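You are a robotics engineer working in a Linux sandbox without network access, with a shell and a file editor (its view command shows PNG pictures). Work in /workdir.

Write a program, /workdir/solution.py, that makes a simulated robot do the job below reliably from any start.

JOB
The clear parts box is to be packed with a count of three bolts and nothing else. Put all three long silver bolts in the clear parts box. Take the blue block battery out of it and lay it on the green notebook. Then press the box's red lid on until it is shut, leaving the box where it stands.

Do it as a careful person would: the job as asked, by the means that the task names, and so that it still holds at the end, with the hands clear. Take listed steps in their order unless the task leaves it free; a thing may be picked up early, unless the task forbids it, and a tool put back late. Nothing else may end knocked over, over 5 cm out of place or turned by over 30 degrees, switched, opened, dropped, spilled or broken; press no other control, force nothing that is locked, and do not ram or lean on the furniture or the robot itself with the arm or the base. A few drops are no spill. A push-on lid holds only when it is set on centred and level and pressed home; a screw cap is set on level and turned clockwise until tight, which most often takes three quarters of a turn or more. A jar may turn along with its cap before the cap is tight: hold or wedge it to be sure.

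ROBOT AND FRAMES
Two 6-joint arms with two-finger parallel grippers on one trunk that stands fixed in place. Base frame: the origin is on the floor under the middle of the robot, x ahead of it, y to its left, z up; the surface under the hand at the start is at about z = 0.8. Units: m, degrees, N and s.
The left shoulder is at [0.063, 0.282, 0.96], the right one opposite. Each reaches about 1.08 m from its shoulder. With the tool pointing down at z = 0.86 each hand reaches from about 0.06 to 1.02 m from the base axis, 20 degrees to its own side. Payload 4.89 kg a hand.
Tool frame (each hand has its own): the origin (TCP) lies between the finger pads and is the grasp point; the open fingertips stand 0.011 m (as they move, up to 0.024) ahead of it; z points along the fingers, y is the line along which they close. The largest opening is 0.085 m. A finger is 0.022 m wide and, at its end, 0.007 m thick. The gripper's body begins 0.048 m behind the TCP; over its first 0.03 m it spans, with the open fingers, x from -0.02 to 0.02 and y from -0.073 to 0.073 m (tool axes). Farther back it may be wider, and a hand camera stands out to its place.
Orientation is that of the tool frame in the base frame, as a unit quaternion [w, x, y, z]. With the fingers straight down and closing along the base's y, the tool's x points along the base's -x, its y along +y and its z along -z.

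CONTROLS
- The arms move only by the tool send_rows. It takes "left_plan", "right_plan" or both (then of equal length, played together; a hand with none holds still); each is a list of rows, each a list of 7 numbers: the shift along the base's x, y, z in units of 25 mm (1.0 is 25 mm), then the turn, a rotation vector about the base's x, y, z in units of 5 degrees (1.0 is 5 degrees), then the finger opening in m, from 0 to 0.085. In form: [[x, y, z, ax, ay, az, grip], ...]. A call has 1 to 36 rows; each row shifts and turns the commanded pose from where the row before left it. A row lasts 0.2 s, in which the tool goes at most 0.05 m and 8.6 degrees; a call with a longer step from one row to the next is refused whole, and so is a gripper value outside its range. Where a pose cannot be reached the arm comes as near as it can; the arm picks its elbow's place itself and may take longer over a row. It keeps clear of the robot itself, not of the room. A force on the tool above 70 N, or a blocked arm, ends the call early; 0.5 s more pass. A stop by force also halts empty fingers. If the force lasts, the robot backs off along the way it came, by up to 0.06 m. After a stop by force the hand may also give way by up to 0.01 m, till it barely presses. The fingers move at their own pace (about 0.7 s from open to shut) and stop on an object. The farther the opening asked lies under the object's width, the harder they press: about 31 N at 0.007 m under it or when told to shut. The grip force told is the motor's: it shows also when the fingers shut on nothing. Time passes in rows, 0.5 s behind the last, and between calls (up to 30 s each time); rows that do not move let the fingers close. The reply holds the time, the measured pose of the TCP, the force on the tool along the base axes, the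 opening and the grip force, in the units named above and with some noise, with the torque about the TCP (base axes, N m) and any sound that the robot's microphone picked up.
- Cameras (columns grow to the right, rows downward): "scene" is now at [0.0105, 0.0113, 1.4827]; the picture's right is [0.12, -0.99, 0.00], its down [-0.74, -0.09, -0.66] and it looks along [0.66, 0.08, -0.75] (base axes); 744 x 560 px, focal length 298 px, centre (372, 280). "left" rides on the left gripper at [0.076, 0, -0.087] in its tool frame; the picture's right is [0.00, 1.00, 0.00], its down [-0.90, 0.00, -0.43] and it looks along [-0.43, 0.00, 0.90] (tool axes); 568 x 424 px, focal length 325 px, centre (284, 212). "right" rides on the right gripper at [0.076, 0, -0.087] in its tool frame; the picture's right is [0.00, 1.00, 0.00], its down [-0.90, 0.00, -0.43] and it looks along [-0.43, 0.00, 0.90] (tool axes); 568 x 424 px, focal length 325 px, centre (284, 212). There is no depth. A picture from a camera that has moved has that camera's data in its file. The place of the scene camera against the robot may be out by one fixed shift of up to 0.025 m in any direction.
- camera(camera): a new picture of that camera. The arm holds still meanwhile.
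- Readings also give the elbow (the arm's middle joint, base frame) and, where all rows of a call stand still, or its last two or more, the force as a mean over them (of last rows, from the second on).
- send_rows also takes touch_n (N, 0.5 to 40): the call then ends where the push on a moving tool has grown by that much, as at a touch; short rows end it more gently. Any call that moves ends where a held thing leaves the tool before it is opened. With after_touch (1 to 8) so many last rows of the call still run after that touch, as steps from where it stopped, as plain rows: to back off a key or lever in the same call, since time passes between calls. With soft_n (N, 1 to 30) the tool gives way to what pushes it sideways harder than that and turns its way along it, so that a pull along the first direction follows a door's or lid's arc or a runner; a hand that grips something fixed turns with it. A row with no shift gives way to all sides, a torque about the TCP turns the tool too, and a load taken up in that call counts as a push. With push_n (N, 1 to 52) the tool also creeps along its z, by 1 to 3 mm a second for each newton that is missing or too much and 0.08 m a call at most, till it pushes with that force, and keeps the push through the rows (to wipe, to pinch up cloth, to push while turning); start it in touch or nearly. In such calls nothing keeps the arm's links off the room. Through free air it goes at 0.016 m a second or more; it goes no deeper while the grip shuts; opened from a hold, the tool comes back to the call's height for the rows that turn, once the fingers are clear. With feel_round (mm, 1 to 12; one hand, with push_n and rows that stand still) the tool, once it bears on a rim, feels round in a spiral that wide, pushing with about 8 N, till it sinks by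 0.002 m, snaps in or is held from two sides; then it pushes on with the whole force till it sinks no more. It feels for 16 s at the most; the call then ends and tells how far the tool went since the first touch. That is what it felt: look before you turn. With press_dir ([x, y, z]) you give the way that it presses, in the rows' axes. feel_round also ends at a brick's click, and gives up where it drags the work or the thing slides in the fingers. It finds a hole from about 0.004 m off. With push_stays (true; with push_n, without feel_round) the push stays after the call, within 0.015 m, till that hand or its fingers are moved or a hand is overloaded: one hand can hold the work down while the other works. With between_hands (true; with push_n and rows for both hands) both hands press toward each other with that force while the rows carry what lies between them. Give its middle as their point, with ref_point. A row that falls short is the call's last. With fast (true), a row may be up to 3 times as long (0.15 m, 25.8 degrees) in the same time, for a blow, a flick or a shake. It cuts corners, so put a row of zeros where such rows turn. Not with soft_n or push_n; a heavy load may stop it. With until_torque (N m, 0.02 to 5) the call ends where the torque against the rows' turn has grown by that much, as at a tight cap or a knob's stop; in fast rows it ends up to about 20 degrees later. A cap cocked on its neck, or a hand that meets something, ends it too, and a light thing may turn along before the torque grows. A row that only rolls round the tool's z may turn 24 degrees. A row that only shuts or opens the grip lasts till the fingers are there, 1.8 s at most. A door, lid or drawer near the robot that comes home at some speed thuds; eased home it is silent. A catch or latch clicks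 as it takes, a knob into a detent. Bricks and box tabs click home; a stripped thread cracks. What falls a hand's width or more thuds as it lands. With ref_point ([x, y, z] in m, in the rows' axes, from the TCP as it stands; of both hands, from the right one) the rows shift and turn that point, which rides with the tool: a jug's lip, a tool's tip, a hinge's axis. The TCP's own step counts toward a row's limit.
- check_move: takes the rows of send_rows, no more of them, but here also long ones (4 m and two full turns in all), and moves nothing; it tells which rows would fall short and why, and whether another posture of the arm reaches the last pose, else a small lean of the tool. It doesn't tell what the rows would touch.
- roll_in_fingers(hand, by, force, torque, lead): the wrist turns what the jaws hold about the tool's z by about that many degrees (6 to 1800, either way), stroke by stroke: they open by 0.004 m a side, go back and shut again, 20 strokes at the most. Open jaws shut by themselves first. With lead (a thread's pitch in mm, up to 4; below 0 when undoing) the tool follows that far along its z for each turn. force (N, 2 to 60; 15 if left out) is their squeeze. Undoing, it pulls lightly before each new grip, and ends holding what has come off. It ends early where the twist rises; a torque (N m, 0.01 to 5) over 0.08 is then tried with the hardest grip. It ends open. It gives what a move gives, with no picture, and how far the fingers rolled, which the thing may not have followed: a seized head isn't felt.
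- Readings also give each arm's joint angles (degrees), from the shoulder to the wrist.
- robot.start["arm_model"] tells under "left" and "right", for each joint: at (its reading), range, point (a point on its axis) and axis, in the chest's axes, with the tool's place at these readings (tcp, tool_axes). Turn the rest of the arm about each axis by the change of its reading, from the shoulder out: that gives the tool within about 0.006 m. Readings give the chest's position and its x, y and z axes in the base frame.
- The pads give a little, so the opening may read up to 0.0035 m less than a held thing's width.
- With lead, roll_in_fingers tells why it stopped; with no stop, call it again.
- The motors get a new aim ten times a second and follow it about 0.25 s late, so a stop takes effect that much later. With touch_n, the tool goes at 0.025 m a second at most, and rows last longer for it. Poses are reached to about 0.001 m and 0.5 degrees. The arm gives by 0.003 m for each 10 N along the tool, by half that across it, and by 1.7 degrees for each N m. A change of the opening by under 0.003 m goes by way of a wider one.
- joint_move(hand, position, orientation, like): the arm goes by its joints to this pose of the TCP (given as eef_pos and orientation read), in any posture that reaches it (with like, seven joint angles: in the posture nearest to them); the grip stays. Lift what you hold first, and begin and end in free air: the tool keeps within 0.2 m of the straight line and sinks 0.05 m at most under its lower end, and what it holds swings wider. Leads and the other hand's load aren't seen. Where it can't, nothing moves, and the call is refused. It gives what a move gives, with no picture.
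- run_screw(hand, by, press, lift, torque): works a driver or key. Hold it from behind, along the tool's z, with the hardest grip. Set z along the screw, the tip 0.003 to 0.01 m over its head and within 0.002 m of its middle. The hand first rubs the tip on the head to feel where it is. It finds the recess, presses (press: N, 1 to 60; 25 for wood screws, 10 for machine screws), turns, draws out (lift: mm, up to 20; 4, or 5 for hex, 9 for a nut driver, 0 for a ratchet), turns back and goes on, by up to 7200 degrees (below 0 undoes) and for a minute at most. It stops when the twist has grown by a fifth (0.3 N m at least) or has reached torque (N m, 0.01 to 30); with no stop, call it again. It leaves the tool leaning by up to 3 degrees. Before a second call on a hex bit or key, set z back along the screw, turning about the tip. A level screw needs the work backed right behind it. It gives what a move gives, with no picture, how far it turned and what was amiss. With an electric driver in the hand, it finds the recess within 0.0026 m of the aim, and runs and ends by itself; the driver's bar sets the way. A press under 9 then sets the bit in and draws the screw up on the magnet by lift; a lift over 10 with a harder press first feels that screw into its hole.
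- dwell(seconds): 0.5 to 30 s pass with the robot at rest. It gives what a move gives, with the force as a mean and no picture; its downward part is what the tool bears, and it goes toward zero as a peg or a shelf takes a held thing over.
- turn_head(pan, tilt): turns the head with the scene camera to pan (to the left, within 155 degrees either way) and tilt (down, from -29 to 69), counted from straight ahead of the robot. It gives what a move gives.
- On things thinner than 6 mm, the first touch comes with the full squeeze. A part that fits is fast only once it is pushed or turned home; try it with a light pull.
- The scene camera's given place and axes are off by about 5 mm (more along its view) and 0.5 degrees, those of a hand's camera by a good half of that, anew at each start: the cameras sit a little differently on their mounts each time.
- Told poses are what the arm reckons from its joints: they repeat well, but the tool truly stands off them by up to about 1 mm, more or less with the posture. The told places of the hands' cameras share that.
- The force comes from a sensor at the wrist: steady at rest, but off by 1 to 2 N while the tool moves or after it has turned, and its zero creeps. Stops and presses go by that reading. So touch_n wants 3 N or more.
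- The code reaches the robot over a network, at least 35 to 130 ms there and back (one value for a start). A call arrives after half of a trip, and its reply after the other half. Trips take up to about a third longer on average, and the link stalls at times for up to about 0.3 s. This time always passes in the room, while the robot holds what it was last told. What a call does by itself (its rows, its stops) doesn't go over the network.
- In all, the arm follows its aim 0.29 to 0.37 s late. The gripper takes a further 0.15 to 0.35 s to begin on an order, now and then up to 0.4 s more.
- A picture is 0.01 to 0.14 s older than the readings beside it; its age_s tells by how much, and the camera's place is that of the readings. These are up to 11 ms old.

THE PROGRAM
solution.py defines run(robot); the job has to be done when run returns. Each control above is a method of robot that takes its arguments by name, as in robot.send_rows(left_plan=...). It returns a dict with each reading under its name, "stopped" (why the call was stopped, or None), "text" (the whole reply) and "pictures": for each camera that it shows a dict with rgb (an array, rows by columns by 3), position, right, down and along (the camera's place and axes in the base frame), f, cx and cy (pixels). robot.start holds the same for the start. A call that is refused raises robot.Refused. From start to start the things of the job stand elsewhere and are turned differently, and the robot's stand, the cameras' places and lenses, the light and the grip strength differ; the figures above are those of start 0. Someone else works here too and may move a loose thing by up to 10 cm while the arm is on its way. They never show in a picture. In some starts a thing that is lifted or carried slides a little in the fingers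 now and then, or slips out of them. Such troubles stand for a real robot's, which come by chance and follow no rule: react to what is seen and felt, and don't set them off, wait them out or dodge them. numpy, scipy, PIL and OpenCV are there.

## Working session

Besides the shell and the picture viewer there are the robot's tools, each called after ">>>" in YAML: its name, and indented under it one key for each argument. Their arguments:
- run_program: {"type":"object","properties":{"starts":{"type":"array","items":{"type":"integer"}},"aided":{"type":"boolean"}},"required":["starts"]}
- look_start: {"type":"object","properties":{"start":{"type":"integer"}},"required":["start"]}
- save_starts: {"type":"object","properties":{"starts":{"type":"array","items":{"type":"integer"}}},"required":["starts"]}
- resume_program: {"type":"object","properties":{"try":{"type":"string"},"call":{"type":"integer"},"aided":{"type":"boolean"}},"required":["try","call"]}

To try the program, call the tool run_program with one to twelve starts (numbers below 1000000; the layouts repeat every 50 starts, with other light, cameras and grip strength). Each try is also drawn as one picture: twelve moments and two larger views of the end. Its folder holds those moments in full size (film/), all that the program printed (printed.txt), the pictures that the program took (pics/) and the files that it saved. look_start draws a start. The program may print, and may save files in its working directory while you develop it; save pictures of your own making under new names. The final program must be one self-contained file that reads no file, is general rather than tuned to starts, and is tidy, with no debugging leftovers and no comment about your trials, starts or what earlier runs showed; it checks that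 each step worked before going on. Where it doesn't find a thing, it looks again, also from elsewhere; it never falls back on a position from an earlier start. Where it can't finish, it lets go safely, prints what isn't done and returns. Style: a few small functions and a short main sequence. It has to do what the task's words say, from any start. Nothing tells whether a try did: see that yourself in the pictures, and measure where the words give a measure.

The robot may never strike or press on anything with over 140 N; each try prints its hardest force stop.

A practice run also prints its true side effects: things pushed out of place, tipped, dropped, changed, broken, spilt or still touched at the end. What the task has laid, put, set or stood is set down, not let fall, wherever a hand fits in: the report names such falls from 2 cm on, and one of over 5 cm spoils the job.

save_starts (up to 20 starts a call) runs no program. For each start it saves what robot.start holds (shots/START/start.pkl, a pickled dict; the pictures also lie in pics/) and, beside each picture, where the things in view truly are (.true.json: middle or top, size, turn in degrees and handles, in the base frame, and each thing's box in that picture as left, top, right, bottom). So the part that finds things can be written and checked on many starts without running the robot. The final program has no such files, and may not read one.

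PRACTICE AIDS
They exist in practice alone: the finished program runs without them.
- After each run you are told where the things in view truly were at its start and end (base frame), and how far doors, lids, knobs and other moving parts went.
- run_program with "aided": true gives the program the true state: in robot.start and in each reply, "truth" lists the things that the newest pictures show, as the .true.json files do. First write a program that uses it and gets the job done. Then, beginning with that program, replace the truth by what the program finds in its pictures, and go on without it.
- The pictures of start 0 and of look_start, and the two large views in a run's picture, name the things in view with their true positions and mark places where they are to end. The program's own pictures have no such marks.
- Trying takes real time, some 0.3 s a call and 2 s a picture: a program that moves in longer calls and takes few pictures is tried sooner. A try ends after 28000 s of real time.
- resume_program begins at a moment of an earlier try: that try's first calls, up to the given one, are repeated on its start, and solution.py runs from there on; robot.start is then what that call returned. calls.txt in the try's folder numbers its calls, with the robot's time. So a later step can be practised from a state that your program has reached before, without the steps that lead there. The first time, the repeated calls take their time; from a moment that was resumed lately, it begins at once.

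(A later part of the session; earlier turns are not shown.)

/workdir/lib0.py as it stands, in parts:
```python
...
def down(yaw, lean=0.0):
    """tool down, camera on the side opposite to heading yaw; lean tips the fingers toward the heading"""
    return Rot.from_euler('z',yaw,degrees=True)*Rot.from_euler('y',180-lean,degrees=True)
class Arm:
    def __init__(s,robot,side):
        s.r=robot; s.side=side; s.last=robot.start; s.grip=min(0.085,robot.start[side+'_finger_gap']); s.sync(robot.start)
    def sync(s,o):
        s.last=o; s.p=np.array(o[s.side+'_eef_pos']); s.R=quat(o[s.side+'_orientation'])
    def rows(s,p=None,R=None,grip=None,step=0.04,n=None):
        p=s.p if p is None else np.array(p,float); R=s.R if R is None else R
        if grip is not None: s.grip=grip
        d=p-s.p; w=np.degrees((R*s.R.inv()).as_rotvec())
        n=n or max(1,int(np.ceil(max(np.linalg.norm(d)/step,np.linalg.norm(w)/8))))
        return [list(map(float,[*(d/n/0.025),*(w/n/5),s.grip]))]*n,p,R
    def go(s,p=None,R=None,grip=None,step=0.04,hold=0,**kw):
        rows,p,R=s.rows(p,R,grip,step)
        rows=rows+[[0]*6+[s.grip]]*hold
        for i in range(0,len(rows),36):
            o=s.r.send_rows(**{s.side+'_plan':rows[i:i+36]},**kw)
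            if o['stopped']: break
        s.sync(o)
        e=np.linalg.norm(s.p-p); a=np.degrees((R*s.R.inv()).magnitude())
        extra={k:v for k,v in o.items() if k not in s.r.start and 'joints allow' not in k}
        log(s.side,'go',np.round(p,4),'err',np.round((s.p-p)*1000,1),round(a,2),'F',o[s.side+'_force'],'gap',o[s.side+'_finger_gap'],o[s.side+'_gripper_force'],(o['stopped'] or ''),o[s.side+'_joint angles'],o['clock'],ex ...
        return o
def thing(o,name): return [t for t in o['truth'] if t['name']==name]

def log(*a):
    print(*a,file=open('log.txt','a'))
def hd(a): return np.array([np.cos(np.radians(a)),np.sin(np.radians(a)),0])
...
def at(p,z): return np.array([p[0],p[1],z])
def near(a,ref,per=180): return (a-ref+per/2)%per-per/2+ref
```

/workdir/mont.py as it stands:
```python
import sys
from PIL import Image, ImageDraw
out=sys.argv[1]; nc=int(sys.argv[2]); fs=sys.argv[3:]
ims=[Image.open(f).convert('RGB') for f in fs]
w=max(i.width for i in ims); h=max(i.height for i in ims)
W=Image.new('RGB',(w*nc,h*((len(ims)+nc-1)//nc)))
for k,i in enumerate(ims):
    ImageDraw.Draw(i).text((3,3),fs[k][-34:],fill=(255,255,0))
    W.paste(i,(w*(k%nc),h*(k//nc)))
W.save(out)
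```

```bash
cd /workdir; ls runs/006*; cat runs/006*/log.txt | sed 's/stopped in row \([0-9]*\) (left hand): the force on the tool changed.*got/TOUCH\1/' | tail -n +17 | cut -c1-600
```

```text
calls.txt
film
film.png
log.txt
pics
printed.txt
solution.py
right go [ 0.35 -0.55  1.1 ] err [-0.2  0.2 -0.1] 0.32 F [0.5, -0.2, 0.2] gap 0.0851 0.2  [-49.3, -28.8, 0.0, 117.4, 88.6, 89.7, -49.3] 2.8 {}
{'stopped': None, 'text': 'left hand would fall short: row 1, 2 (row 1: joint 3 at its end (1 is at the shoulder); short by 0.437 m and 0.0 degrees; another posture of the arm reaches the last pose)', 'left hand would fall short': 'row 1, 2 (row 1: joint 3 at its end (1 is at the shoulder); short by 0.437 m and 0.0 degrees; another posture of the arm reaches the last pose)', 'truth': [{'name': 'long bolt', 'centre': [0.63, -0.009, 0.817], 'size': [0.043, 0.007, 0.008], 'yaw': 127.0, 'tilt': 0, 'foot_top_z': [0.813, 0.821]}, {'name': 'clear parts box', 'centre': [0.87, 0.12, 0.83], 'size': [0.1
{'stopped': None, 'text': 'left hand would fall short: row 2 (row 2: joint 6 at its end (1 is at the shoulder); short by 0.001 m and 24.0 degrees; another posture of the arm reaches the last pose)', 'left hand would fall short': 'row 2 (row 2: joint 6 at its end (1 is at the shoulder); short by 0.001 m and 24.0 degrees; another posture of the arm reaches the last pose)', 'truth': [{'name': 'long bolt', 'centre': [0.63, -0.009, 0.817], 'size': [0.043, 0.007, 0.008], 'yaw': 127.0, 'tilt': 0, 'foot_top_z': [0.813, 0.821]}, {'name': 'clear parts box', 'centre': [0.87, 0.12, 0.83], 'size': [0.162, 
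{'stopped': None, 'text': 'every row is in reach', 'every row is in reach': '', 'truth': [{'name': 'long bolt', 'centre': [0.63, -0.009, 0.817], 'size': [0.043, 0.007, 0.008], 'yaw': 127.0, 'tilt': 0, 'foot_top_z': [0.813, 0.821]}, {'name': 'clear parts box', 'centre': [0.87, 0.12, 0.83], 'size': [0.162, 0.09, 0.061], 'yaw': -135.0, 'tilt': 0, 'foot_top_z': [0.8, 0.861]}, {'name': 'long bolt', 'centre': [0.69, -0.09, 0.817], 'size': [0.043, 0.007, 0.008], 'yaw': 127.0, 'tilt': 0, 'foot_top_z': [0.813, 0.821]}, {'name': 'long bolt', 'centre': [0.694, 0.038, 0.817], 'size': [0.043, 0.007, 0.008]
left go [ 0.693 -0.027  0.97 ] err [-0.1 -0.4  0.5] 0.16 F [0.2, 0.6, 0.6] gap 0.0851 0.1  [25.3, 40.8, 0.0, 59.3, 100.0, 90.0, 25.3] 5.8 {}
   T ('spare servo', (0.926, -0.085, 0.821), -150.0, 0)
   T ('hex key', (0.979, 0.018, 0.802), -125.0, 0)
   T ('wire offcut', (0.989, -0.02, 0.801), -55.0, 0)
   T ('spare servo', (1.004, -0.085, 0.821), -110.0, 0)
   T ('burnt out servo', (0.979, -0.166, 0.82), -127.0, 0)
left go [ 0.63  -0.009  0.88 ] err [ 0.2  0.  -0.2] 0.12 F [0.1, -2.1, -1.2] gap 0.0304 0.0  [26.1, 36.5, 0.0, 80.8, 117.3, 89.9, -26.9] 8.0 {}
   T ('top tool cabinet drawer', (0.599, -0.175, 0.537), None, None)
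left go [ 0.63  -0.009  0.85 ] err [ 0.2 -0.1  0.4] 0.12 F [-0.2, -1.9, -0.9] gap 0.0203 0.0  [26.1, 38.4, 0.0, 82.3, 120.7, 89.9, -26.9] 9.7 {}
left go [ 0.63  -0.009  0.82 ] err [ 0.3 -0.5 16.6] 0.0 F [-0.3, -0.4, 0.9] gap 0.0203 0.2 TOUCH10"}
left go [ 0.6303 -0.0095  0.8376] err [0.  0.3 0. ] 0.0 F [-0.1, -0.2, 0.3] gap 0.0203 0.1  [26.1, 39.4, 0.0, 82.8, 122.1, 89.9, -26.9] 13.1 {}
left go [ 0.6303 -0.0092  0.8376] err [1.  0.2 3.2] 0.23 F [0.6, 1.1, 6.7] gap 0.0 21.2  [26.1, 39.2, 0.0, 82.6, 121.8, 90.1, -26.9] 14.6 {'left_mean force': [0.1, 0.45, 3.73], 'right_mean force': [0.55, 0.14, 0.03]}
left go [ 0.6313 -0.009   0.91  ] err [  0.3   0.  -51.6] 0.32 F [1.6, -0.2, -2.2] gap 0.0 21.9 stopped in row 2 (left hand): the held thing left the tool; the commanded pose is now the measured one [26.1, 37.9, 0.0, 81.7, 119.4, 89.9, -26.9] 15.6 {'stopped in row 2 (left hand)': 'the held thing left the tool; the commanded pose is now the measured one'}
   T ('long bolt', (0.632, -0.008, 0.816), 127.0, 90)
   T ('long bolt', (0.692, -0.088, 0.816), 127.0, 30)
   T ('long bolt', (0.696, 0.04, 0.816), 127.0, 30)
left go [0.8932 0.1534 0.9097] err [-2.   0.1 -0. ] 0.21 F [-0.3, 0.7, -0.3] gap 0.0 22.3  [5.4, 49.2, 0.0, 59.7, 124.6, 77.2, -37.8] 18.0 {}
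   T ('square usb plug', (1.122, 0.045, 0.809), -133.0, 90)
   T ('controller board', (1.156, -0.001, 0.807), -133.0, 0)
   T ('breadboard', (1.14, -0.067, 0.804), -129.0, 0)
LOST
left go [ 0.693 -0.027  0.97 ] err [ 0.5 -0.4 -0.5] 0.4 F [0.5, 1.7, 0.6] gap 0.0847 0.1  [25.4, 40.9, 0.0, 59.4, 100.3, 90.3, 25.2] 20.3 {}
left go [ 0.632 -0.008  0.88 ] err [-0.5  0.  -0.5] 0.17 F [-0.2, 0.2, 0.4] gap 0.0304 0.1  [26.0, 36.5, 0.0, 80.8, 117.4, 90.1, -26.8] 22.5 {}
left go [ 0.632 -0.008  0.85 ] err [0.3 0.3 0.5] 0.21 F [-0.1, -0.2, 0.2] gap 0.0196 0.0  [26.0, 38.5, 0.0, 82.2, 120.7, 90.1, -26.8] 24.1 {}
left go [ 0.632 -0.008  0.82 ] err [ 0.4 -0.1 16.6] 0.11 F [0.5, -0.1, 0.6] gap 0.0196 0.2 TOUCH10"}
left go [ 0.6324 -0.0081  0.8376] err [-0.1  0.2  0.1] 0.11 F [0.2, -0.1, -0.3] gap 0.0196 0.1  [26.0, 39.4, 0.0, 82.7, 122.2, 90.1, -26.8] 27.6 {}
left go [ 0.6323 -0.0079  0.8377] err [0.  0.  0.2] 0.0 F [0.1, 0.1, 0.2] gap 0.004 26.2  [26.0, 39.4, 0.0, 82.7, 122.2, 90.1, -26.8] 28.9 {'left_mean force': [0.09, 0.17, 0.04], 'right_mean force': [0.14, 0.48, 0.51]}
left go [ 0.6323 -0.0079  0.91  ] err [-0.4 -0.2 -0.8] 0.0 F [0.4, -0.1, -0.4] gap 0.004 26.9  [26.0, 34.8, 0.0, 78.8, 113.7, 90.1, -26.8] 30.0 {}
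   T ('long bolt', (0.633, -0.007, 0.887), 130.0, 100)
left go [0.8932 0.1534 0.9097] err [1.3 1.1 1. ] 0.51 F [0.1, 0.8, -0.1] gap 0.004 26.4  [5.2, 49.7, 0.0, 58.6, 123.6, 77.0, -38.3] 32.5 {}
   T ('long bolt', (0.9, 0.15, 0.89), 137.0, 102)
   T ('green link wire', (1.131, -0.092, 0.822), None, None)
left go [0.8967 0.1498 0.9097] err [-1.  -0.8 -0.5] 0.3 F [0.5, 1.7, -1.1] gap 0.004 26.9  [5.8, 50.1, 0.0, 58.2, 124.1, 77.9, -37.4] 33.5 {}
left go [0.8967 0.1498 0.8377] err [0.9 1.2 5.3] 0.0 F [0.5, 0.0, 0.6] gap 0.004 26.5 TOUCH15"}
   T ('long bolt', (0.904, 0.147, 0.823), 138.0, 101)
   T ('clear parts box', (0.87, 0.121, 0.83), -135.0, 0)
   T ('block battery', (0.846, 0.096, 0.828), -135.0, 0)
left go [0.8976 0.151  0.843 ] err [0.  0.  0.2] 0.0 F [0.2, -0.4, 0.2] gap 0.012 0.0  [5.7, 54.1, 0.0, 61.0, 130.9, 77.8, -37.5] 38.9 {'left_mean force': [-0.09, -0.26, 0.09], 'right_mean force': [0.52, 0.47, 0.3]}
left go [0.8967 0.1498 0.9097] err [ 0.3 -0.2  0.4] 0.0 F [-0.2, -0.7, -0.3] gap 0.012 0.0  [5.8, 50.2, 0.0, 58.0, 124.0, 77.8, -37.4] 40.0 {}
   T ('long bolt', (0.906, 0.147, 0.807), 145.0, 30)
   T ('clear parts box', (0.874, 0.127, 0.83), -135.0, 0)
   T ('block battery', (0.849, 0.101, 0.828), -135.0, 0)
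   T ('red power wire', (1.167, -0.067, 0.829), None, None)
left go [ 0.693 -0.027  0.97 ] err [ 0.1 -0.4  0. ] 0.26 F [0.2, 0.2, 1.8] gap 0.0851 0.1  [25.3, 40.7, 0.0, 59.6, 100.4, 90.1, 25.1] 42.2 {}
left go [ 0.692 -0.088  0.88 ] err [ 0.3 -0.2 -0.2] 0.5 F [0.7, -2.2, 0.7] gap 0.03 0.1  [29.3, 50.0, 0.0, 56.3, 105.9, 90.1, -23.5] 44.3 {}
left go [ 0.692 -0.088  0.85 ] err [-1.   0.   0.2] 0.39 F [0.2, -1.8, 1.1] gap 0.0199 0.1  [29.3, 50.9, 0.0, 59.4, 110.6, 90.0, -23.4] 46.0 {}
left go [ 0.692 -0.088  0.82 ] err [-0.1  0.  16.6] 0.16 F [0.5, -0.3, 1.0] gap 0.0199 0.0 TOUCH10"}
left go [ 0.6919 -0.088   0.8376] err [ 0.1 -0.1  0. ] 0.16 F [-0.1, 0.2, -0.3] gap 0.0199 0.1  [29.3, 51.7, 0.0, 59.8, 111.8, 90.0, -23.5] 49.5 {}
left go [ 0.692  -0.0881  0.8376] err [-0.3 -0.5  3.3] 0.0 F [-0.8, -0.2, 6.5] gap 0.0 21.5  [29.3, 51.6, 0.0, 59.5, 111.4, 90.0, -23.4] 51.3 {'left_mean force': [-0.91, -0.19, 4.59], 'right_mean force': [0.37, 0.2, 0.26]}
left go [ 0.6917 -0.0886  0.91  ] err [  1.2   1.3 -52.9] 0.36 F [1.3, -0.6, -2.2] gap 0.0 24.1 stopped in row 2 (left hand): the held thing left the tool; the commanded pose is now the measured one [29.2, 50.7, 0.0, 58.6, 109.4, 90.0, -23.5] 52.3 {'stopped in row 2 (left hand)': 'the held thing left the tool; the commanded pose is now the measured one'}
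   T ('long bolt', (0.692, -0.088, 0.816), 129.0, 30)
left go [0.8854 0.1456 0.9097] err [-0.7  0.   0.7] 0.36 F [0.0, 1.2, -0.5] gap 0.0 24.6  [6.0, 48.5, 0.0, 61.1, 125.7, 77.4, -37.2] 54.7 {}
LOST
left go [ 0.693 -0.027  0.97 ] err [-0.9 -1.   0.4] 0.54 F [0.8, 2.0, 1.3] gap 0.0851 0.1  [25.5, 40.8, 0.0, 59.4, 100.2, 90.4, 25.8] 56.9 {}
left go [ 0.692 -0.088  0.88 ] err [ 0.5  0.2 -0.1] 0.45 F [0.1, 0.1, -0.1] gap 0.0304 0.1  [29.3, 49.8, 0.0, 56.7, 106.4, 90.0, -22.2] 59.0 {}
left go [ 0.692 -0.088  0.85 ] err [-0.3  0.1 -0.2] 0.14 F [-0.1, 0.3, -0.1] gap 0.0203 0.1  [29.3, 51.2, 0.0, 58.8, 109.9, 90.0, -21.6] 60.7 {}
left go [ 0.692 -0.088  0.82 ] err [-0.2  0.  16.6] 0.0 F [0.6, -0.2, 1.0] gap 0.0203 0.0 TOUCH9"}
left go [ 0.6918 -0.088   0.8376] err [-0.1 -0.2 -0.2] 0.0 F [0.4, 0.1, 0.1] gap 0.0203 0.1  [29.3, 51.9, 0.0, 59.3, 111.2, 90.0, -21.6] 64.0 {}
left go [ 0.6917 -0.0882  0.8374] err [ 0.  -0.1  3.7] 0.0 F [0.8, -0.7, 1.3] gap 0.0 22.4 stopped in row 1 (left hand): the held thing left the tool; the commanded pose is now the measured one [29.3, 51.8, 0.0, 59.0, 110.7, 90.0, -21.6] 65.5 {'left_mean force': [0.01, 0.26, 2.28], 'right_mean force': [0.22, 0.18, 0.03], 'stopped in row 1 (left hand)': 'the held thing left the tool; the commanded pose is now the measured one'}
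left go [ 0.6917 -0.0883  0.91  ] err [-0.2 -0.1 -0.1] 0.11 F [0.5, 0.4, 0.0] gap 0.0 22.3  [29.3, 48.5, 0.0, 54.8, 103.2, 90.0, -21.6] 66.6 {}
   T ('long bolt', (0.691, -0.089, 0.816), 131.0, 30)
left go [0.8894 0.1526 0.9097] err [-0.6 -0.3  0.2] 0.51 F [-0.6, 1.0, -1.1] gap 0.0 22.3  [5.5, 49.1, 0.0, 59.8, 124.1, 77.3, -38.0] 69.0 {}
LOST
left go [ 0.693 -0.027  0.97 ] err [-0.4 -0.2 -0.1] 0.49 F [0.3, 1.9, 0.1] gap 0.0851 0.1  [25.4, 40.8, 0.0, 59.6, 100.4, 90.4, 25.4] 71.2 {}
left go [ 0.691 -0.089  0.88 ] err [0.5 0.5 0.1] 0.12 F [0.4, 0.3, 0.0] gap 0.0304 0.0  [29.3, 49.8, 0.0, 56.8, 106.5, 90.0, -19.8] 73.5 {}
left go [ 0.691 -0.089  0.85 ] err [-0.3  0.3  0.3] 0.12 F [0.2, -0.2, -0.1] gap 0.0196 0.0  [29.4, 51.2, 0.0, 58.8, 109.9, 90.0, -19.7] 75.2 {}
left go [ 0.691 -0.089  0.82 ] err [-0.2  0.2 16.6] 0.0 F [0.4, 0.5, 1.0] gap 0.0196 0.0 TOUCH10"}
left go [ 0.6908 -0.0888  0.8376] err [0.  0.1 0. ] 0.0 F [0.0, 0.2, 0.3] gap 0.0196 0.1  [29.4, 51.9, 0.0, 59.4, 111.2, 90.0, -19.7] 78.6 {}
left go [ 0.6908 -0.0887  0.8376] err [0.9 0.2 3.6] 0.16 F [0.7, 1.5, 6.7] gap 0.0 20.7  [29.4, 51.8, 0.0, 59.1, 110.8, 90.1, -19.7] 80.1 {'left_mean force': [-0.03, 0.97, 3.8], 'right_mean force': [0.49, 0.3, 0.41]}
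left go [ 0.6917 -0.0885  0.91  ] err [  1.4   0.2 -52. ] 0.26 F [0.4, 0.2, -0.3] gap 0.0 25.4 stopped in row 2 (left hand): the held thing left the tool; the commanded pose is now the measured one [29.3, 50.9, 0.0, 58.0, 108.8, 90.0, -19.8] 81.2 {'stopped in row 2 (left hand)': 'the held thing left the tool; the commanded pose is now the measured one'}
   T ('long bolt', (0.694, -0.087, 0.816), 132.0, 90)
left go [0.8894 0.1526 0.9097] err [-1.3  0.1 -0. ] 0.34 F [-0.1, 1.7, -0.5] gap 0.0 25.1  [5.5, 48.7, 0.0, 60.8, 125.4, 77.4, -37.9] 83.6 {}
LOST
left go [ 0.693 -0.027  0.97 ] err [-0.9 -0.8  1. ] 0.32 F [0.4, 1.9, 0.9] gap 0.0851 0.0  [25.4, 40.6, 0.0, 59.7, 100.5, 90.1, 25.6] 85.9 {}
left go [ 0.694 -0.087  0.88 ] err [ 0.4 -0.2 -0.5] 0.42 F [0.3, 0.3, 0.4] gap 0.0296 0.0  [29.2, 50.2, 0.0, 56.0, 105.9, 90.2, -18.7] 88.1 {}
left go [ 0.694 -0.087  0.85 ] err [-0.1  0.  -0.3] 0.49 F [0.3, 0.5, 0.7] gap 0.0196 0.3  [29.1, 51.4, 0.0, 58.5, 109.8, 89.8, -19.3] 89.7 {}
left go [ 0.694 -0.087  0.82 ] err [-0.1  0.  16.7] 0.0 F [0.0, -0.2, 0.3] gap 0.0196 0.0 TOUCH10"}
left go [ 0.6939 -0.087   0.8377] err [-0.1  0.  -0.2] 0.0 F [-0.2, -0.1, -0.3] gap 0.0196 0.0  [29.1, 52.0, 0.0, 59.1, 111.1, 89.8, -19.3] 93.1 {}
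left go [ 0.6938 -0.087   0.8375] err [0.  0.  0.1] 0.0 F [0.2, 0.1, -0.6] gap 0.0036 26.6  [29.1, 52.0, 0.0, 59.1, 111.1, 89.8, -19.3] 94.9 {'left_mean force': [0.17, 0.0, -0.61], 'right_mean force': [0.47, 0.47, 0.38]}
left go [ 0.6938 -0.087   0.91  ] err [ 0.1  0.  -0.1] 0.0 F [-0.4, 0.3, -0.9] gap 0.0036 26.7  [29.1, 48.6, 0.0, 54.5, 103.0, 89.8, -19.3] 96.0 {}
   T ('long bolt', (0.694, -0.086, 0.889), 134.0, 107)
left go [0.8894 0.1526 0.9097] err [-0.3  0.   0.1] 0.23 F [-0.4, 1.4, -0.9] gap 0.0036 26.8  [5.5, 49.0, 0.0, 60.2, 124.9, 77.3, -37.6] 98.4 {}
   T ('long bolt', (0.895, 0.148, 0.89), 138.0, 107)
left go [0.893  0.149  0.9097] err [-0.2 -0.4  0.2] 0.22 F [-0.2, 1.4, -1.6] gap 0.0036 26.3  [5.8, 49.7, 0.0, 58.9, 124.3, 77.4, -37.3] 99.4 {}
left go [0.893  0.149  0.8377] err [ 0.  -0.6 -0. ] 0.0 F [0.1, -0.3, 0.1] gap 0.0036 26.8  [5.8, 54.0, 0.0, 62.1, 131.8, 77.4, -37.3] 103.1 {}
   T ('long bolt', (0.907, 0.147, 0.807), 144.0, 30)
   T ('long bolt', (0.899, 0.144, 0.818), 138.0, 107)
left go [0.893  0.1484 0.8377] err [0.  0.  0.1] 0.0 F [0.0, -0.5, 0.7] gap 0.012 0.1  [5.8, 54.0, 0.0, 62.1, 131.8, 77.4, -37.3] 105.1 {'left_mean force': [0.12, -0.65, 0.71], 'right_mean force': [0.62, 0.29, 0.4]}
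left go [0.893  0.149  0.9097] err [-0.2  0.3  0.3] 0.0 F [0.4, -0.2, 0.4] gap 0.012 0.1  [5.7, 49.6, 0.0, 59.0, 124.3, 77.4, -37.4] 106.2 {}
   T ('long bolt', (0.907, 0.147, 0.807), 143.0, 30)
   T ('long bolt', (0.895, 0.14, 0.807), 146.0, 30)
left go [0.8396 0.1104 0.9044] err [-0.5 -0.1 -0.2] 0.54 F [0.2, 0.8, -0.2] gap 0.042 0.0  [7.7, 42.9, 0.0, 76.6, 142.7, 73.6, -34.3] 107.6 {}
left go [0.8396 0.1104 0.8544] err [ 0.6  0.1 -0. ] 0.23 F [0.6, -0.1, 1.2] gap 0.042 0.2  [7.7, 46.6, 0.0, 78.1, 148.0, 73.5, -34.2] 110.5 {}
   T ('green link wire', (1.146, -0.08, 0.819), None, None)
left go [0.8402 0.1105 0.8544] err [0. 0. 0.] 0.0 F [0.2, 0.4, 0.6] gap 0.0264 31.1  [7.7, 46.6, 0.0, 78.1, 147.9, 73.5, -34.2] 112.5 {'left_mean force': [0.4, 0.27, 0.79], 'right_mean force': [0.74, 0.41, 0.16]}
   T ('block battery', (0.849, 0.102, 0.828), -135.0, 0)
   T ('red banana plug', (0.973, -0.273, 0.804), -135.0, 90)
left go [0.8396 0.1104 0.9294] err [ 0.   0.1 -0.4] 0.23 F [0.0, -0.1, -0.6] gap 0.0264 30.9  [7.7, 41.3, 0.0, 75.3, 139.8, 73.5, -34.2] 113.7 {}
   T ('block battery', (0.849, 0.102, 0.903), -135.0, 0)
   T ('red jumper wire', (1.203, -0.046, 0.845), None, None)
left go [ 0.693 -0.027  0.91 ] err [-0.9 -0.3  0. ] 0.21 F [1.1, 1.2, 1.5] gap 0.0264 30.7  [25.3, 42.9, 0.0, 64.7, 107.5, 89.9, 55.4] 116.5 {}
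left go [ 0.693 -0.027  0.87 ] err [0.7 0.1 0.7] 0.14 F [1.1, 2.9, 2.5] gap 0.0264 30.5  [9.6, 47.4, 0.0, 96.7, 176.4, 33.8, 127.2] 119.7 {}
   T ('block battery', (0.699, -0.053, 0.858), 10.0, 90)
left go [ 0.693 -0.027  0.82 ] err [ 0.9 -0.4 14.3] 0.11 F [0.9, -0.2, 0.7] gap 0.0264 30.8 TOUCH14"}
   T ('block battery', (0.699, -0.053, 0.822), 10.0, 90)
left go [ 0.6939 -0.0274  0.8343] err [0. 0. 0.] 0.0 F [0.7, -0.3, -0.1] gap 0.0452 0.0  [9.6, 51.4, 0.0, 96.0, 179.9, 33.8, 127.2] 124.9 {'left_mean force': [0.64, -0.24, 0.09], 'right_mean force': [0.56, 0.28, 0.36]}
left go [ 0.6939 -0.0274  0.9143] err [ 0.  -0.1 -0.1] 0.11 F [0.0, -0.5, 0.0] gap 0.0456 0.0  [9.6, 42.7, 0.0, 96.8, 171.8, 33.9, 127.3] 126.0 {}
   T ('block battery', (0.699, -0.053, 0.822), 11.0, 90)
left go [ 0.583 -0.216  0.95 ] err [-0.2  0.2  0.5] 0.25 F [0.2, -0.7, -0.1] gap 0.0705 0.2  [41.2, 49.4, 0.0, 47.1, 96.6, 90.0, 86.0] 129.0 {}
left go [ 0.5165 -0.2825  0.87  ] err [-0.4 -0.3  0. ] 0.14 F [0.0, -0.7, -0.3] gap 0.0705 0.0  [47.8, 54.6, 0.0, 49.3, 104.0, 90.1, 92.7] 130.6 {}
left go [ 0.5165 -0.2825  0.826 ] err [-0.5 -0.1  0.2] 0.16 F [-0.1, -0.5, 0.6] gap 0.0705 0.0  [47.8, 56.7, 0.0, 52.0, 108.8, 90.0, 92.7] 133.1 {}
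left go [ 0.516  -0.2826  0.8262] err [ 0.   0.  -0.1] 0.47 F [-0.2, 0.2, 0.2] gap 0.0564 0.0  [47.8, 56.7, 0.0, 52.0, 108.8, 90.0, 93.2] 134.4 {'left_mean force': [-0.12, -0.13, 0.41], 'right_mean force': [0.44, 0.25, 0.6]}
left go [ 0.516  -0.2826  0.8261] err [0.1 0.  0.1] 0.0 F [-0.3, -0.2, 0.0] gap 0.05 30.8  [47.8, 56.7, 0.0, 52.0, 108.8, 90.0, 93.2] 136.4 {'left_mean force': [-0.1, -0.24, 0.31], 'right_mean force': [0.41, 0.22, 0.65]}
   T ('lid', (0.583, -0.215, 0.818), -135.0, 0)
   T ('second tool cabinet drawer', (0.599, -0.175, 0.441), None, None)
left go [ 0.5165 -0.2825  0.9   ] err [ 0.2 -0.1 -0.5] 0.36 F [-0.3, -0.6, -0.7] gap 0.05 30.8  [47.8, 53.7, 0.0, 46.7, 100.1, 90.2, 93.2] 137.9 {}
   T ('lid', (0.584, -0.215, 0.892), -135.0, 0)
left go [0.8068 0.0598 0.895 ] err [-1.2 -0.7 -0.2] 0.25 F [0.0, -0.4, -0.6] gap 0.05 30.6  [16.5, 52.0, 0.0, 50.4, 102.3, 90.0, 61.3] 141.8 {}
left go [0.8068 0.0598 0.89  ] err [0.7 0.7 0.9] 0.25 F [-0.1, -0.5, -0.1] gap 0.05 30.9  [16.4, 52.4, 0.0, 50.3, 102.6, 90.1, 61.2] 142.7 {}
   T ('lid', (0.875, 0.127, 0.883), -135.0, 0)
left go [0.8068 0.0598 0.85  ] err [ 0.8  0.5 36.6] 0.47 F [0.1, 0.0, 1.4] gap 0.05 31.1 TOUCH6"}
   T ('long bolt', (0.907, 0.147, 0.808), 143.0, 30)
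   T ('clear parts box', (0.874, 0.126, 0.83), -135.0, 0)
   T ('long bolt', (0.895, 0.14, 0.808), 146.0, 30)
   T ('lid', (0.875, 0.127, 0.878), -135.0, 0)
left go [0.8076 0.0603 0.8866] err [0.  0.1 0.1] 0.0 F [0.1, 0.1, 0.0] gap 0.0648 0.1  [16.3, 52.4, 0.0, 51.0, 103.5, 89.6, 61.1] 146.1 {'left_mean force': [0.01, 0.04, 0.27], 'right_mean force': [0.48, 0.59, 0.17]}
   T ('lid', (0.876, 0.127, 0.869), -135.0, 8)
left go [0.7935 0.0463 0.9367] err [ 0.   0.1 -0.2] 0.0 F [0.0, 0.1, 0.2] gap 0.0648 0.0  [17.5, 49.5, 0.0, 48.9, 98.6, 89.6, 62.4] 147.3 {}
left go [0.8755 0.1255 0.9163] err [-0.3 -0.1 -0. ] 0.07 F [-0.6, -2.4, -2.6] gap 0.0 23.1  [7.6, 47.9, 0.0, 61.4, 125.3, 78.1, -35.7] 150.5 {}
left go [0.8755 0.1255 0.8663] err [-0.7 -0.2 33.1] 0.11 F [-0.1, -0.2, 1.7] gap 0.0 23.4 TOUCH12"}
   T ('lid', (0.876, 0.127, 0.869), -135.0, 7)
left go [0.8755 0.1255 0.8663] err [-0.8  0.  31.9] 0.0 F [-0.4, 0.0, -0.6] gap 0.0 23.0 TOUCH6"}
   T ('lid', (0.876, 0.126, 0.867), -135.0, 7)
left go [0.8755 0.1255 0.8663] err [-0.6 -0.2 30.8] 0.24 F [-0.3, -0.3, 2.7] gap 0.0 20.5 TOUCH7"}
   T ('lid', (0.877, 0.126, 0.867), -135.0, 7)
left go [0.8755 0.1255 0.8663] err [-0.4 -0.2 30.8] 0.48 F [-1.2, 0.2, 2.7] gap 0.0 20.8 TOUCH9"}
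left go [0.8285 0.1426 0.9763] err [-0.2  0.3 -1.9] 0.75 F [-0.4, -0.1, 0.0] gap 0.0851 0.1  [6.6, 37.9, 0.0, 70.1, 124.0, 77.4, -36.5] 161.1 {}
   T ('long bolt', (0.895, 0.139, 0.807), 146.0, 30)
   T ('lid', (0.875, 0.126, 0.865), -135.0, 7)
```

```bash
cd /workdir; python3 mont.py pics/b.png 3 $(ls runs/006_start0/pics/*left.png | tail -10 | sed -n '1p;2p;3p;4p;8p;10p'); ls runs/006_start0/pics/*scene.png; tail -30 runs/006_start0/calls.txt | tr '\n' ';'
```

```text
runs/006_start0/pics/000_scene.png
runs/006_start0/pics/121_scene.png
runs/006_start0/pics/124_scene.png
runs/006_start0/pics/144_scene.png
runs/006_start0/pics/162_scene.png
111 130.6 s send_rows;112 133.1 s send_rows;113 134.4 s send_rows;114 136.4 s send_rows;115 136.4 s camera;116 137.9 s send_rows;117 138.0 s camera;118 141.8 s send_rows;119 142.7 s send_rows;120 142.7 s camera;121 144.6 s send_rows;122 144.7 s camera;123 144.8 s camera;124 146.1 s send_rows;125 146.2 s camera;126 147.3 s send_rows;127 147.3 s camera;128 150.5 s send_rows;129 150.5 s camera;130 153.5 s send_rows;131 153.5 s camera;132 155.2 s send_rows;133 155.3 s camera;134 157.3 s send_rows;135 157.4 s camera;136 159.7 s send_rows;137 159.7 s camera;138 161.1 s send_rows;139 161.1 s camera;140 161.2 s camera;
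```

View /workdir/pics/b.png

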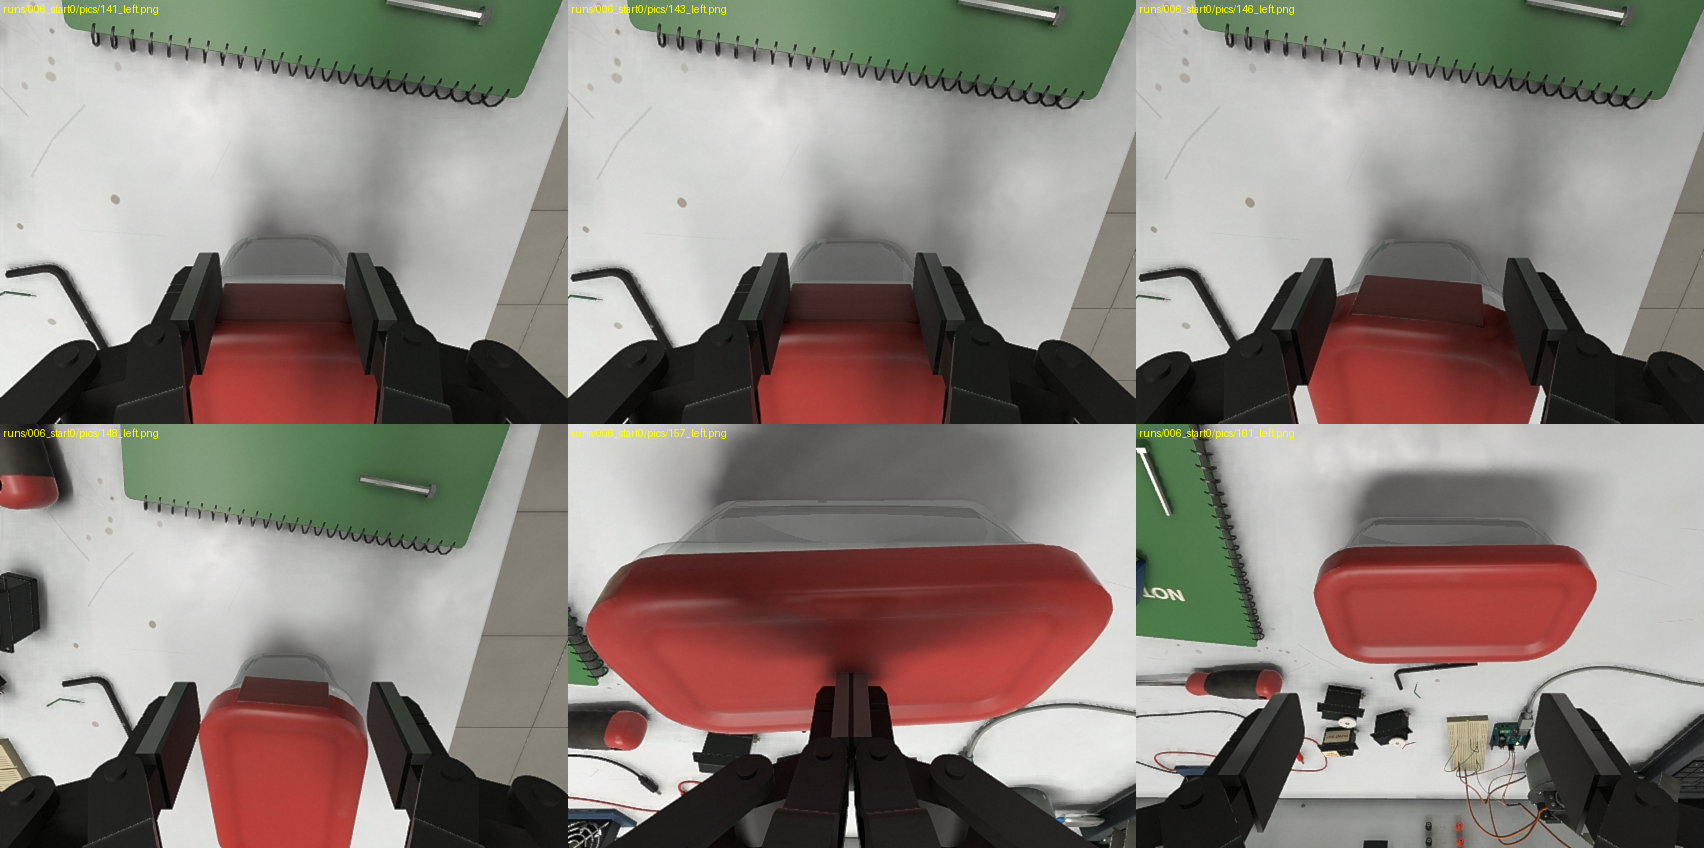

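View /workdir/runs/006_start0/film.png

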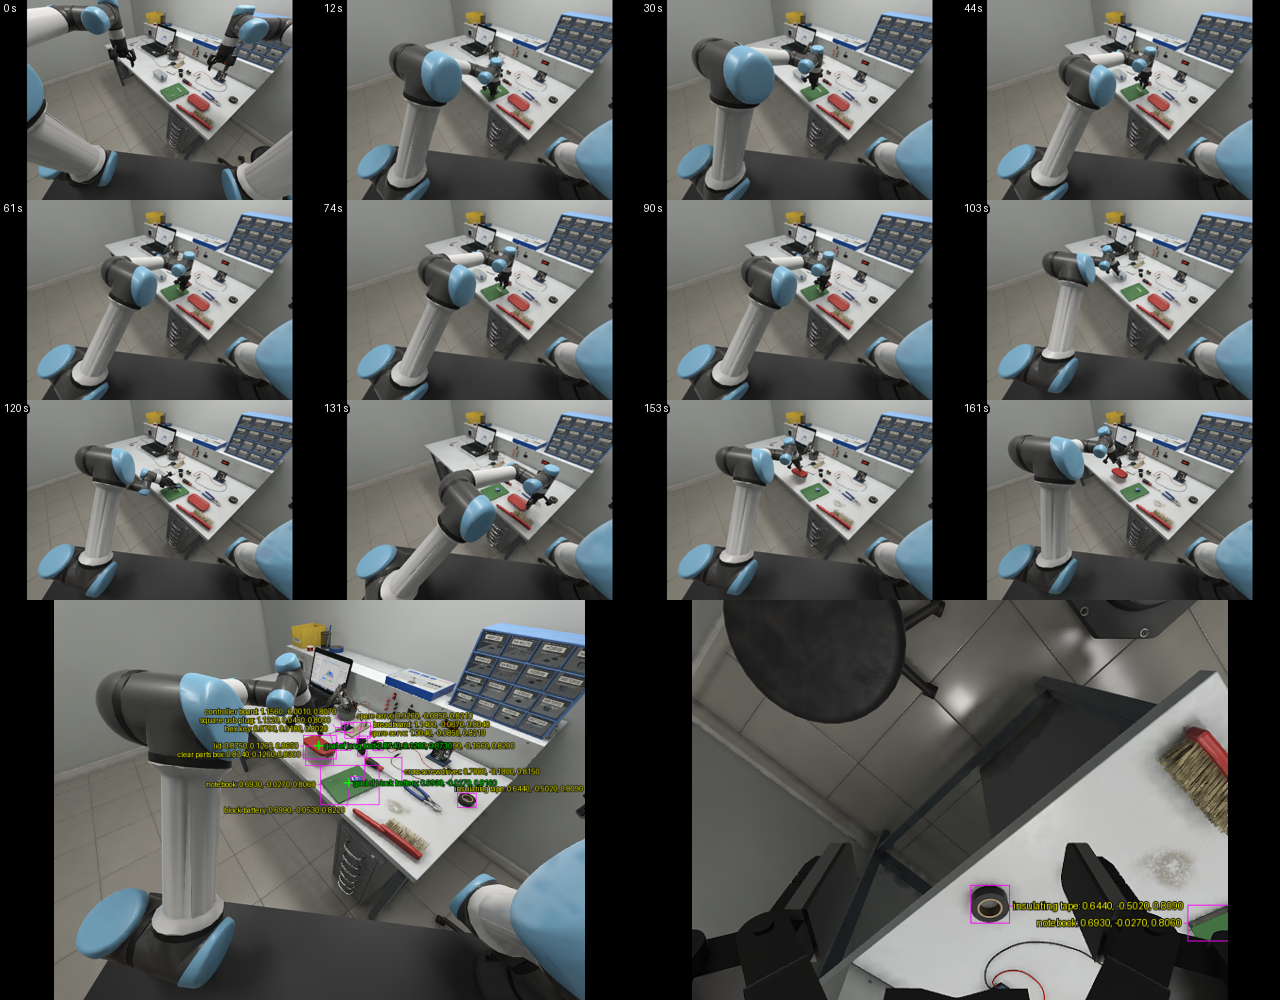

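```bash
cd /workdir; python3 - <<'E'
s=open('lib0.py').read()
i=s.index("        extra="); j=s.index("        return o",i)
s=s[:i]+"""        extra={k:v for k,v in o.items() if not k.startswith(('left','right','stopped','text','pictures','truth','chest','head','clock'))}
        stp=o['stopped'] or ''
        if s.verbose: log(np.round(s.p,4),'F',o[s.side+'_force'],'T',o[s.side+'_wrist_torque'],'gap',o[s.side+'_finger_gap'],'TOUCH' if 'as was asked' in stp else stp[:70],extra or '')
"""+s[j:]
s=s.replace("class Arm:","class Arm:\n    verbose=True")
open('lib0.py','w').write(s)
E
cat > e.py <<'E'
def run(robot):
    robot.start=robot.dwell(seconds=0.5)
    L=Arm(robot,'left'); L.grip=0
    def see(c='left'):
        o=robot.camera(camera=c)
        log('   ',[(t['name'][:5],t['centre'],t['yaw'],t['tilt']) for t in o['truth'] if t['name'] in('lid','clear parts box')])
    p=L.p.copy()-hd(45)*0.0013
    for z in np.arange(0.889,0.862,-0.0015):
        o=L.go(at(p,z),down(45),hold=1); see()
        if o['left_force'][2]>25: break
    L.go(grip=0.065); see()
    L.go(L.p-hd(45)*0.02+ez*0.05); see()
    box=np.array([0.874,0.126,0])
    Rb=down(45); tip=Rb.apply([0,0,0.024])
    L.go(at(box,0.89)-tip,Rb,grip=0)
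    L.go(at(box,0.84)-tip,touch_n=4,step=0.002); see()
    p=L.p.copy()
    for k in range(1,14):
        o=L.go(p-ez*0.002*k,Rb,hold=1); see()
        if o['left_force'][2]>45: break
    L.go(at(box,0.95)); see()
E
cat lib0.py e.py > solution.py
```

```text
(no output)
```

>>> resume_program:
  try: "006_start0"
  call: 119
  aided: true

```text
start 0: the program ran to its end; ended at 183 s after 60 calls; force stops 0; side effects: none; picture: runs/007_start0/film.png
truly, at the start (base frame, m): long bolt middle [0.63, -0.009, 0.817], turned 127.0 degrees; clear parts box middle [0.87, 0.12, 0.83], turned -135.0 degrees; long bolt middle [0.69, -0.09, 0.817], turned 127.0 degrees; long bolt middle [0.694, 0.038, 0.817], turned 127.0 degrees; block battery middle [0.845, 0.096, 0.828], turned -135.0 degrees; notebook middle [0.693, -0.027, 0.806], turned -143.0 degrees; lid middle [0.583, -0.216, 0.818], turned -135.0 degrees; pliers middle [0.638, -0.327, 0.808], turned -143.0 degrees; cross screwdriver middle [0.788, -0.18, 0.815], turned -131.0 degrees; hand brush middle [0.462, -0.169, 0.818], turned -132.0 degrees; black fan lead middle [0.801, -0.369, 0.802]; insulating tape middle [0.644, -0.502, 0.809], turned -135.0 degrees; black banana plug middle [0.916, -0.259, 0.804], turned -135.0 degrees; fan rotor middle [0.912, -0.459, 0.848], turned to 0.0 degrees (shut 0.0, open 360.0); red fan lead middle [0.934, -0.348, 0.802]; test fan middle [0.912, -0.459, 0.844], turned -135.0 degrees
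truly, at the end (base frame, m): clear parts box middle [0.874, 0.127, 0.83], turned -135.0 degrees; block battery middle [0.699, -0.053, 0.822], turned 11.0 degrees; notebook middle [0.693, -0.027, 0.806], turned -143.0 degrees; lid middle [0.874, 0.127, 0.859], turned -135.0 degrees; hex key middle [0.979, 0.018, 0.802], turned -125.0 degrees; spare servo middle [0.926, -0.085, 0.821], turned -150.0 degrees; spare servo middle [1.004, -0.085, 0.821], turned -110.0 degrees; square usb plug middle [1.122, 0.045, 0.809], turned -133.0 degrees; cross screwdriver middle [0.788, -0.18, 0.815], turned -131.0 degrees; burnt out servo middle [0.979, -0.166, 0.82], turned -127.0 degrees; controller board middle [1.156, -0.001, 0.807], turned -133.0 degrees; breadboard middle [1.14, -0.067, 0.804], turned -129.0 degrees; insulating tape middle [0.644, -0.502, 0.809], turned -135.0 degrees; shoulder servo lead middle [1.24, -0.091, 0.876]; upper arm link middle [1.305, 0.021, 0.903], turned to 42.8 degrees (shut 15.0, open 165.0); small robot arm middle [1.293, 0.004, 0.824], turned -131.0 degrees
truly, parts that move: fan rotor turns from 0 (shut) to 360 (open) degrees: 0 at the start, 0 to 0 on the way, 0 at the end; top tool cabinet drawer slides from 0 (shut) to 315 (open) mm: 0 at the start, 0 to 0 on the way, 0 at the end; second tool cabinet drawer slides from 0 (shut) to 315 (open) mm: 0 at the start, 0 to 0 on the way, 0 at the end; upper arm link turns from 15 (shut) to 165 (open) degrees: 42.8 at the start, 42.8 to 42.8 on the way, 42.8 at the end
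```

```bash
cd /workdir; cat runs/007*/log.txt
```

```text
[0.8066 0.0592 0.8887] F [-0.2, -0.4, 0.2] T [0.06, -0.01, -0.01] gap 0.05  
    [('clear', [0.874, 0.127, 0.83], -135.0, 0), ('lid', [0.874, 0.126, 0.88], -135.0, 0)]
[0.8062 0.0602 0.8874] F [-0.2, -0.8, -0.5] T [0.11, -0.03, 0.01] gap 0.05  
    [('clear', [0.874, 0.127, 0.83], -135.0, 0), ('lid', [0.873, 0.127, 0.88], -135.0, 0)]
[0.8064 0.0591 0.8864] F [0.0, -0.2, -0.1] T [0.01, 0.01, 0.0] gap 0.05  
    [('clear', [0.874, 0.127, 0.83], -135.0, 0), ('lid', [0.874, 0.126, 0.879], -135.0, 0)]
[0.8065 0.059  0.8843] F [-0.4, 0.0, -0.5] T [0.0, -0.05, -0.02] gap 0.05  
    [('clear', [0.874, 0.127, 0.83], -135.0, 0), ('lid', [0.874, 0.126, 0.876], -135.0, 0)]
[0.8063 0.0602 0.8832] F [-0.3, -0.5, -0.4] T [0.06, -0.02, -0.01] gap 0.05  
    [('clear', [0.874, 0.127, 0.83], -135.0, 0), ('lid', [0.874, 0.127, 0.875], -135.0, 0)]
[0.8073 0.0601 0.8811] F [-0.2, -0.6, -0.3] T [0.08, 0.01, 0.0] gap 0.05  
    [('clear', [0.874, 0.127, 0.83], -135.0, 0), ('lid', [0.874, 0.127, 0.873], -135.0, 0)]
[0.8063 0.059  0.8797] F [-0.4, -0.6, 0.1] T [0.07, -0.02, 0.0] gap 0.05  
    [('clear', [0.874, 0.127, 0.83], -135.0, 0), ('lid', [0.874, 0.126, 0.872], -135.0, 0)]
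[0.8062 0.0593 0.8783] F [0.1, -0.8, -0.4] T [0.11, 0.04, -0.02] gap 0.05  
    [('clear', [0.874, 0.127, 0.83], -135.0, 0), ('lid', [0.874, 0.127, 0.871], -135.0, 0)]
[0.8064 0.0594 0.8774] F [-0.1, -0.8, -0.2] T [0.1, 0.0, -0.01] gap 0.05  
    [('clear', [0.874, 0.127, 0.83], -135.0, 0), ('lid', [0.874, 0.127, 0.869], -135.0, 0)]
[0.8069 0.0606 0.8759] F [-0.2, -0.3, -0.7] T [0.04, 0.02, 0.03] gap 0.05  
    [('clear', [0.874, 0.127, 0.83], -135.0, 0), ('lid', [0.875, 0.127, 0.868], -135.0, 0)]
[0.806  0.0591 0.8738] F [-0.2, -0.5, 0.3] T [0.08, -0.03, 0.0] gap 0.05  
    [('clear', [0.874, 0.126, 0.83], -135.0, 0), ('lid', [0.874, 0.126, 0.866], -135.0, 0)]
[0.8071 0.0593 0.8728] F [0.0, -0.3, 0.1] T [0.03, 0.02, -0.01] gap 0.05  
    [('clear', [0.874, 0.126, 0.83], -135.0, 0), ('lid', [0.874, 0.126, 0.865], -135.0, 0)]
[0.8057 0.0601 0.8706] F [0.6, -0.5, -0.1] T [0.06, 0.05, -0.03] gap 0.05  
    [('clear', [0.874, 0.127, 0.83], -135.0, 0), ('lid', [0.873, 0.127, 0.863], -135.0, 0)]
[0.8071 0.0596 0.8695] F [-0.3, 0.2, -0.1] T [0.0, 0.0, 0.0] gap 0.05  
    [('clear', [0.874, 0.126, 0.83], -135.0, 0), ('lid', [0.875, 0.126, 0.861], -135.0, 0)]
[0.8061 0.059  0.8682] F [0.0, -0.2, 0.8] T [0.17, -0.09, -0.04] gap 0.05  
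    [('clear', [0.874, 0.126, 0.83], -135.0, 0), ('lid', [0.874, 0.126, 0.861], -136.0, 0)]
[0.8069 0.0596 0.868 ] F [-0.5, -1.7, 3.3] T [0.18, -0.23, -0.07] gap 0.05  
    [('clear', [0.874, 0.126, 0.83], -135.0, 0), ('lid', [0.874, 0.127, 0.86], -135.0, 0)]
[0.8068 0.0602 0.8663] F [0.8, -1.9, 5.2] T [0.26, -0.29, -0.12] gap 0.05  
    [('clear', [0.874, 0.126, 0.83], -135.0, 0), ('lid', [0.874, 0.127, 0.86], -135.0, 1)]
[0.8066 0.0599 0.866 ] F [-0.3, -0.8, 9.8] T [0.31, -0.31, -0.04] gap 0.05  
    [('clear', [0.874, 0.126, 0.831], -135.0, 0), ('lid', [0.874, 0.127, 0.861], -135.0, 2)]
[0.8065 0.0597 0.8657] F [-1.4, 0.7, 15.5] T [0.31, -0.26, 0.1] gap 0.05  
    [('clear', [0.874, 0.126, 0.831], -135.0, 1), ('lid', [0.874, 0.126, 0.861], -135.0, 2)]
[0.8066 0.0597 0.8662] F [-0.1, -0.2, 0.3] T [0.03, -0.02, -0.02] gap 0.0648  
    [('clear', [0.874, 0.126, 0.83], -135.0, 0), ('lid', [0.874, 0.127, 0.861], -135.0, 0)]
[0.7916 0.0449 0.9065] F [0.0, -0.5, -0.2] T [0.07, 0.0, -0.01] gap 0.0648  
    [('clear', [0.874, 0.126, 0.83], -135.0, 0), ('lid', [0.874, 0.127, 0.861], -135.0, 0)]
[0.8741 0.1264 0.9139] F [-0.7, -0.3, 0.0] T [0.05, -0.11, 0.0] gap 0.0  
[0.8743 0.1261 0.8884] F [0.0, 0.2, 1.6] T [-0.03, -0.02, 0.01] gap 0.0 TOUCH 
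    [('clear', [0.874, 0.126, 0.83], -135.0, 0), ('lid', [0.874, 0.126, 0.861], -135.0, 0)]
[0.8743 0.126  0.8883] F [0.2, -0.3, 3.8] T [0.07, 0.06, 0.01] gap 0.0  
    [('clear', [0.874, 0.126, 0.83], -135.0, 0), ('lid', [0.874, 0.126, 0.86], -135.0, 0)]
[0.8744 0.126  0.888 ] F [-0.1, 0.0, 10.4] T [0.05, 0.1, 0.01] gap 0.0  
    [('clear', [0.874, 0.126, 0.83], -135.0, 0), ('lid', [0.875, 0.126, 0.86], -135.0, 0)]
[0.8742 0.126  0.8869] F [-3.5, 1.3, 16.8] T [0.0, 0.12, 0.01] gap 0.0  {'heard': 'snap'}
    [('clear', [0.874, 0.126, 0.83], -135.0, 0), ('lid', [0.875, 0.126, 0.859], -135.0, 0)]
[0.8742 0.126  0.8867] F [-2.9, -0.7, 27.2] T [0.01, 0.22, -0.16] gap 0.0  
    [('clear', [0.875, 0.126, 0.83], -135.0, 0), ('lid', [0.875, 0.126, 0.859], -135.0, 0)]
[0.8744 0.1261 0.8865] F [-6.4, 1.1, 42.2] T [-0.14, 0.28, -0.11] gap 0.0  
    [('clear', [0.875, 0.126, 0.83], -135.0, 0), ('lid', [0.875, 0.126, 0.859], -135.0, 0)]
[0.8754 0.1258 0.8864] F [-6.9, 1.3, 58.5] T [-0.01, 0.3, -0.01] gap 0.0  
    [('clear', [0.875, 0.126, 0.83], -135.0, 0), ('lid', [0.875, 0.126, 0.859], -135.0, 0)]
[0.8725 0.1263 0.9158] F [0.4, 0.0, -0.2] T [0.0, 0.06, -0.02] gap 0.0  
    [('clear', [0.874, 0.127, 0.83], -135.0, 0), ('lid', [0.874, 0.127, 0.859], -135.0, 0)]
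```

```bash
cd /workdir; cat > e.py <<'E'
def run(robot):
    L=Arm(robot,'left'); R=Arm(robot,'right'); Arm.verbose=False
    R.go([0.35,-0.55,1.1])
    nb=thing(robot.start,'notebook')[0]
    L.go(at(nb['centre'],0.97),down(0),grip=0.085)
    B=thing(robot.camera(camera='left'),'long bolt')
    def see(p):
        return min(thing(robot.camera(camera='left'),'long bolt'),key=lambda t:np.linalg.norm((t['centre']-np.array(p))[:2]))
    for b in B:
      for name,off,dz,lat in [('mid0',0,0,0),('mid0',0,0,0.002),('mid-1',0,-0.001,0),('mid-1',0,-0.001,0.002),('+6',0.006,0.0003,0),('-6',-0.006,0.0003,0),('+14',0.014,0.0005,0.001),('-14',-0.014,0.0005,0.001)]:
        yaw=near(b['yaw'],-20)
        p=b['centre']+hd(b['yaw'])*off+hd(b['yaw']+90)*lat
        L.go(at(p,0.86),down(yaw),grip=0.02)
        L.go(at(p,0.845),down(yaw),grip=0.02)
        L.go(at(p,0.82),touch_n=3,step=0.002); z=L.p[2]
        L.go(L.p+ez*dz); z1=L.p[2]
        o=L.go(grip=0); z2=L.p[2]
        o2=L.go(at(L.p,0.87)); c=see(p)
        log(name,lat,'z',z,z1,z2,'F',o['left_force'],'gap',o['left_finger_gap'],o2['left_finger_gap'],'bolt',b['yaw'],b['tilt'],'->',round(c['centre'][2]-L.p[2],4),c['yaw'],c['tilt'],c['foot_top_z'])
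        L.go(at(L.p,z+0.001),step=0.01); L.go(grip=0.015); L.go(at(L.p,0.87),grip=0.03); b=see(p)
E
cat lib0.py e.py > solution.py
```

```text
(no output)
```

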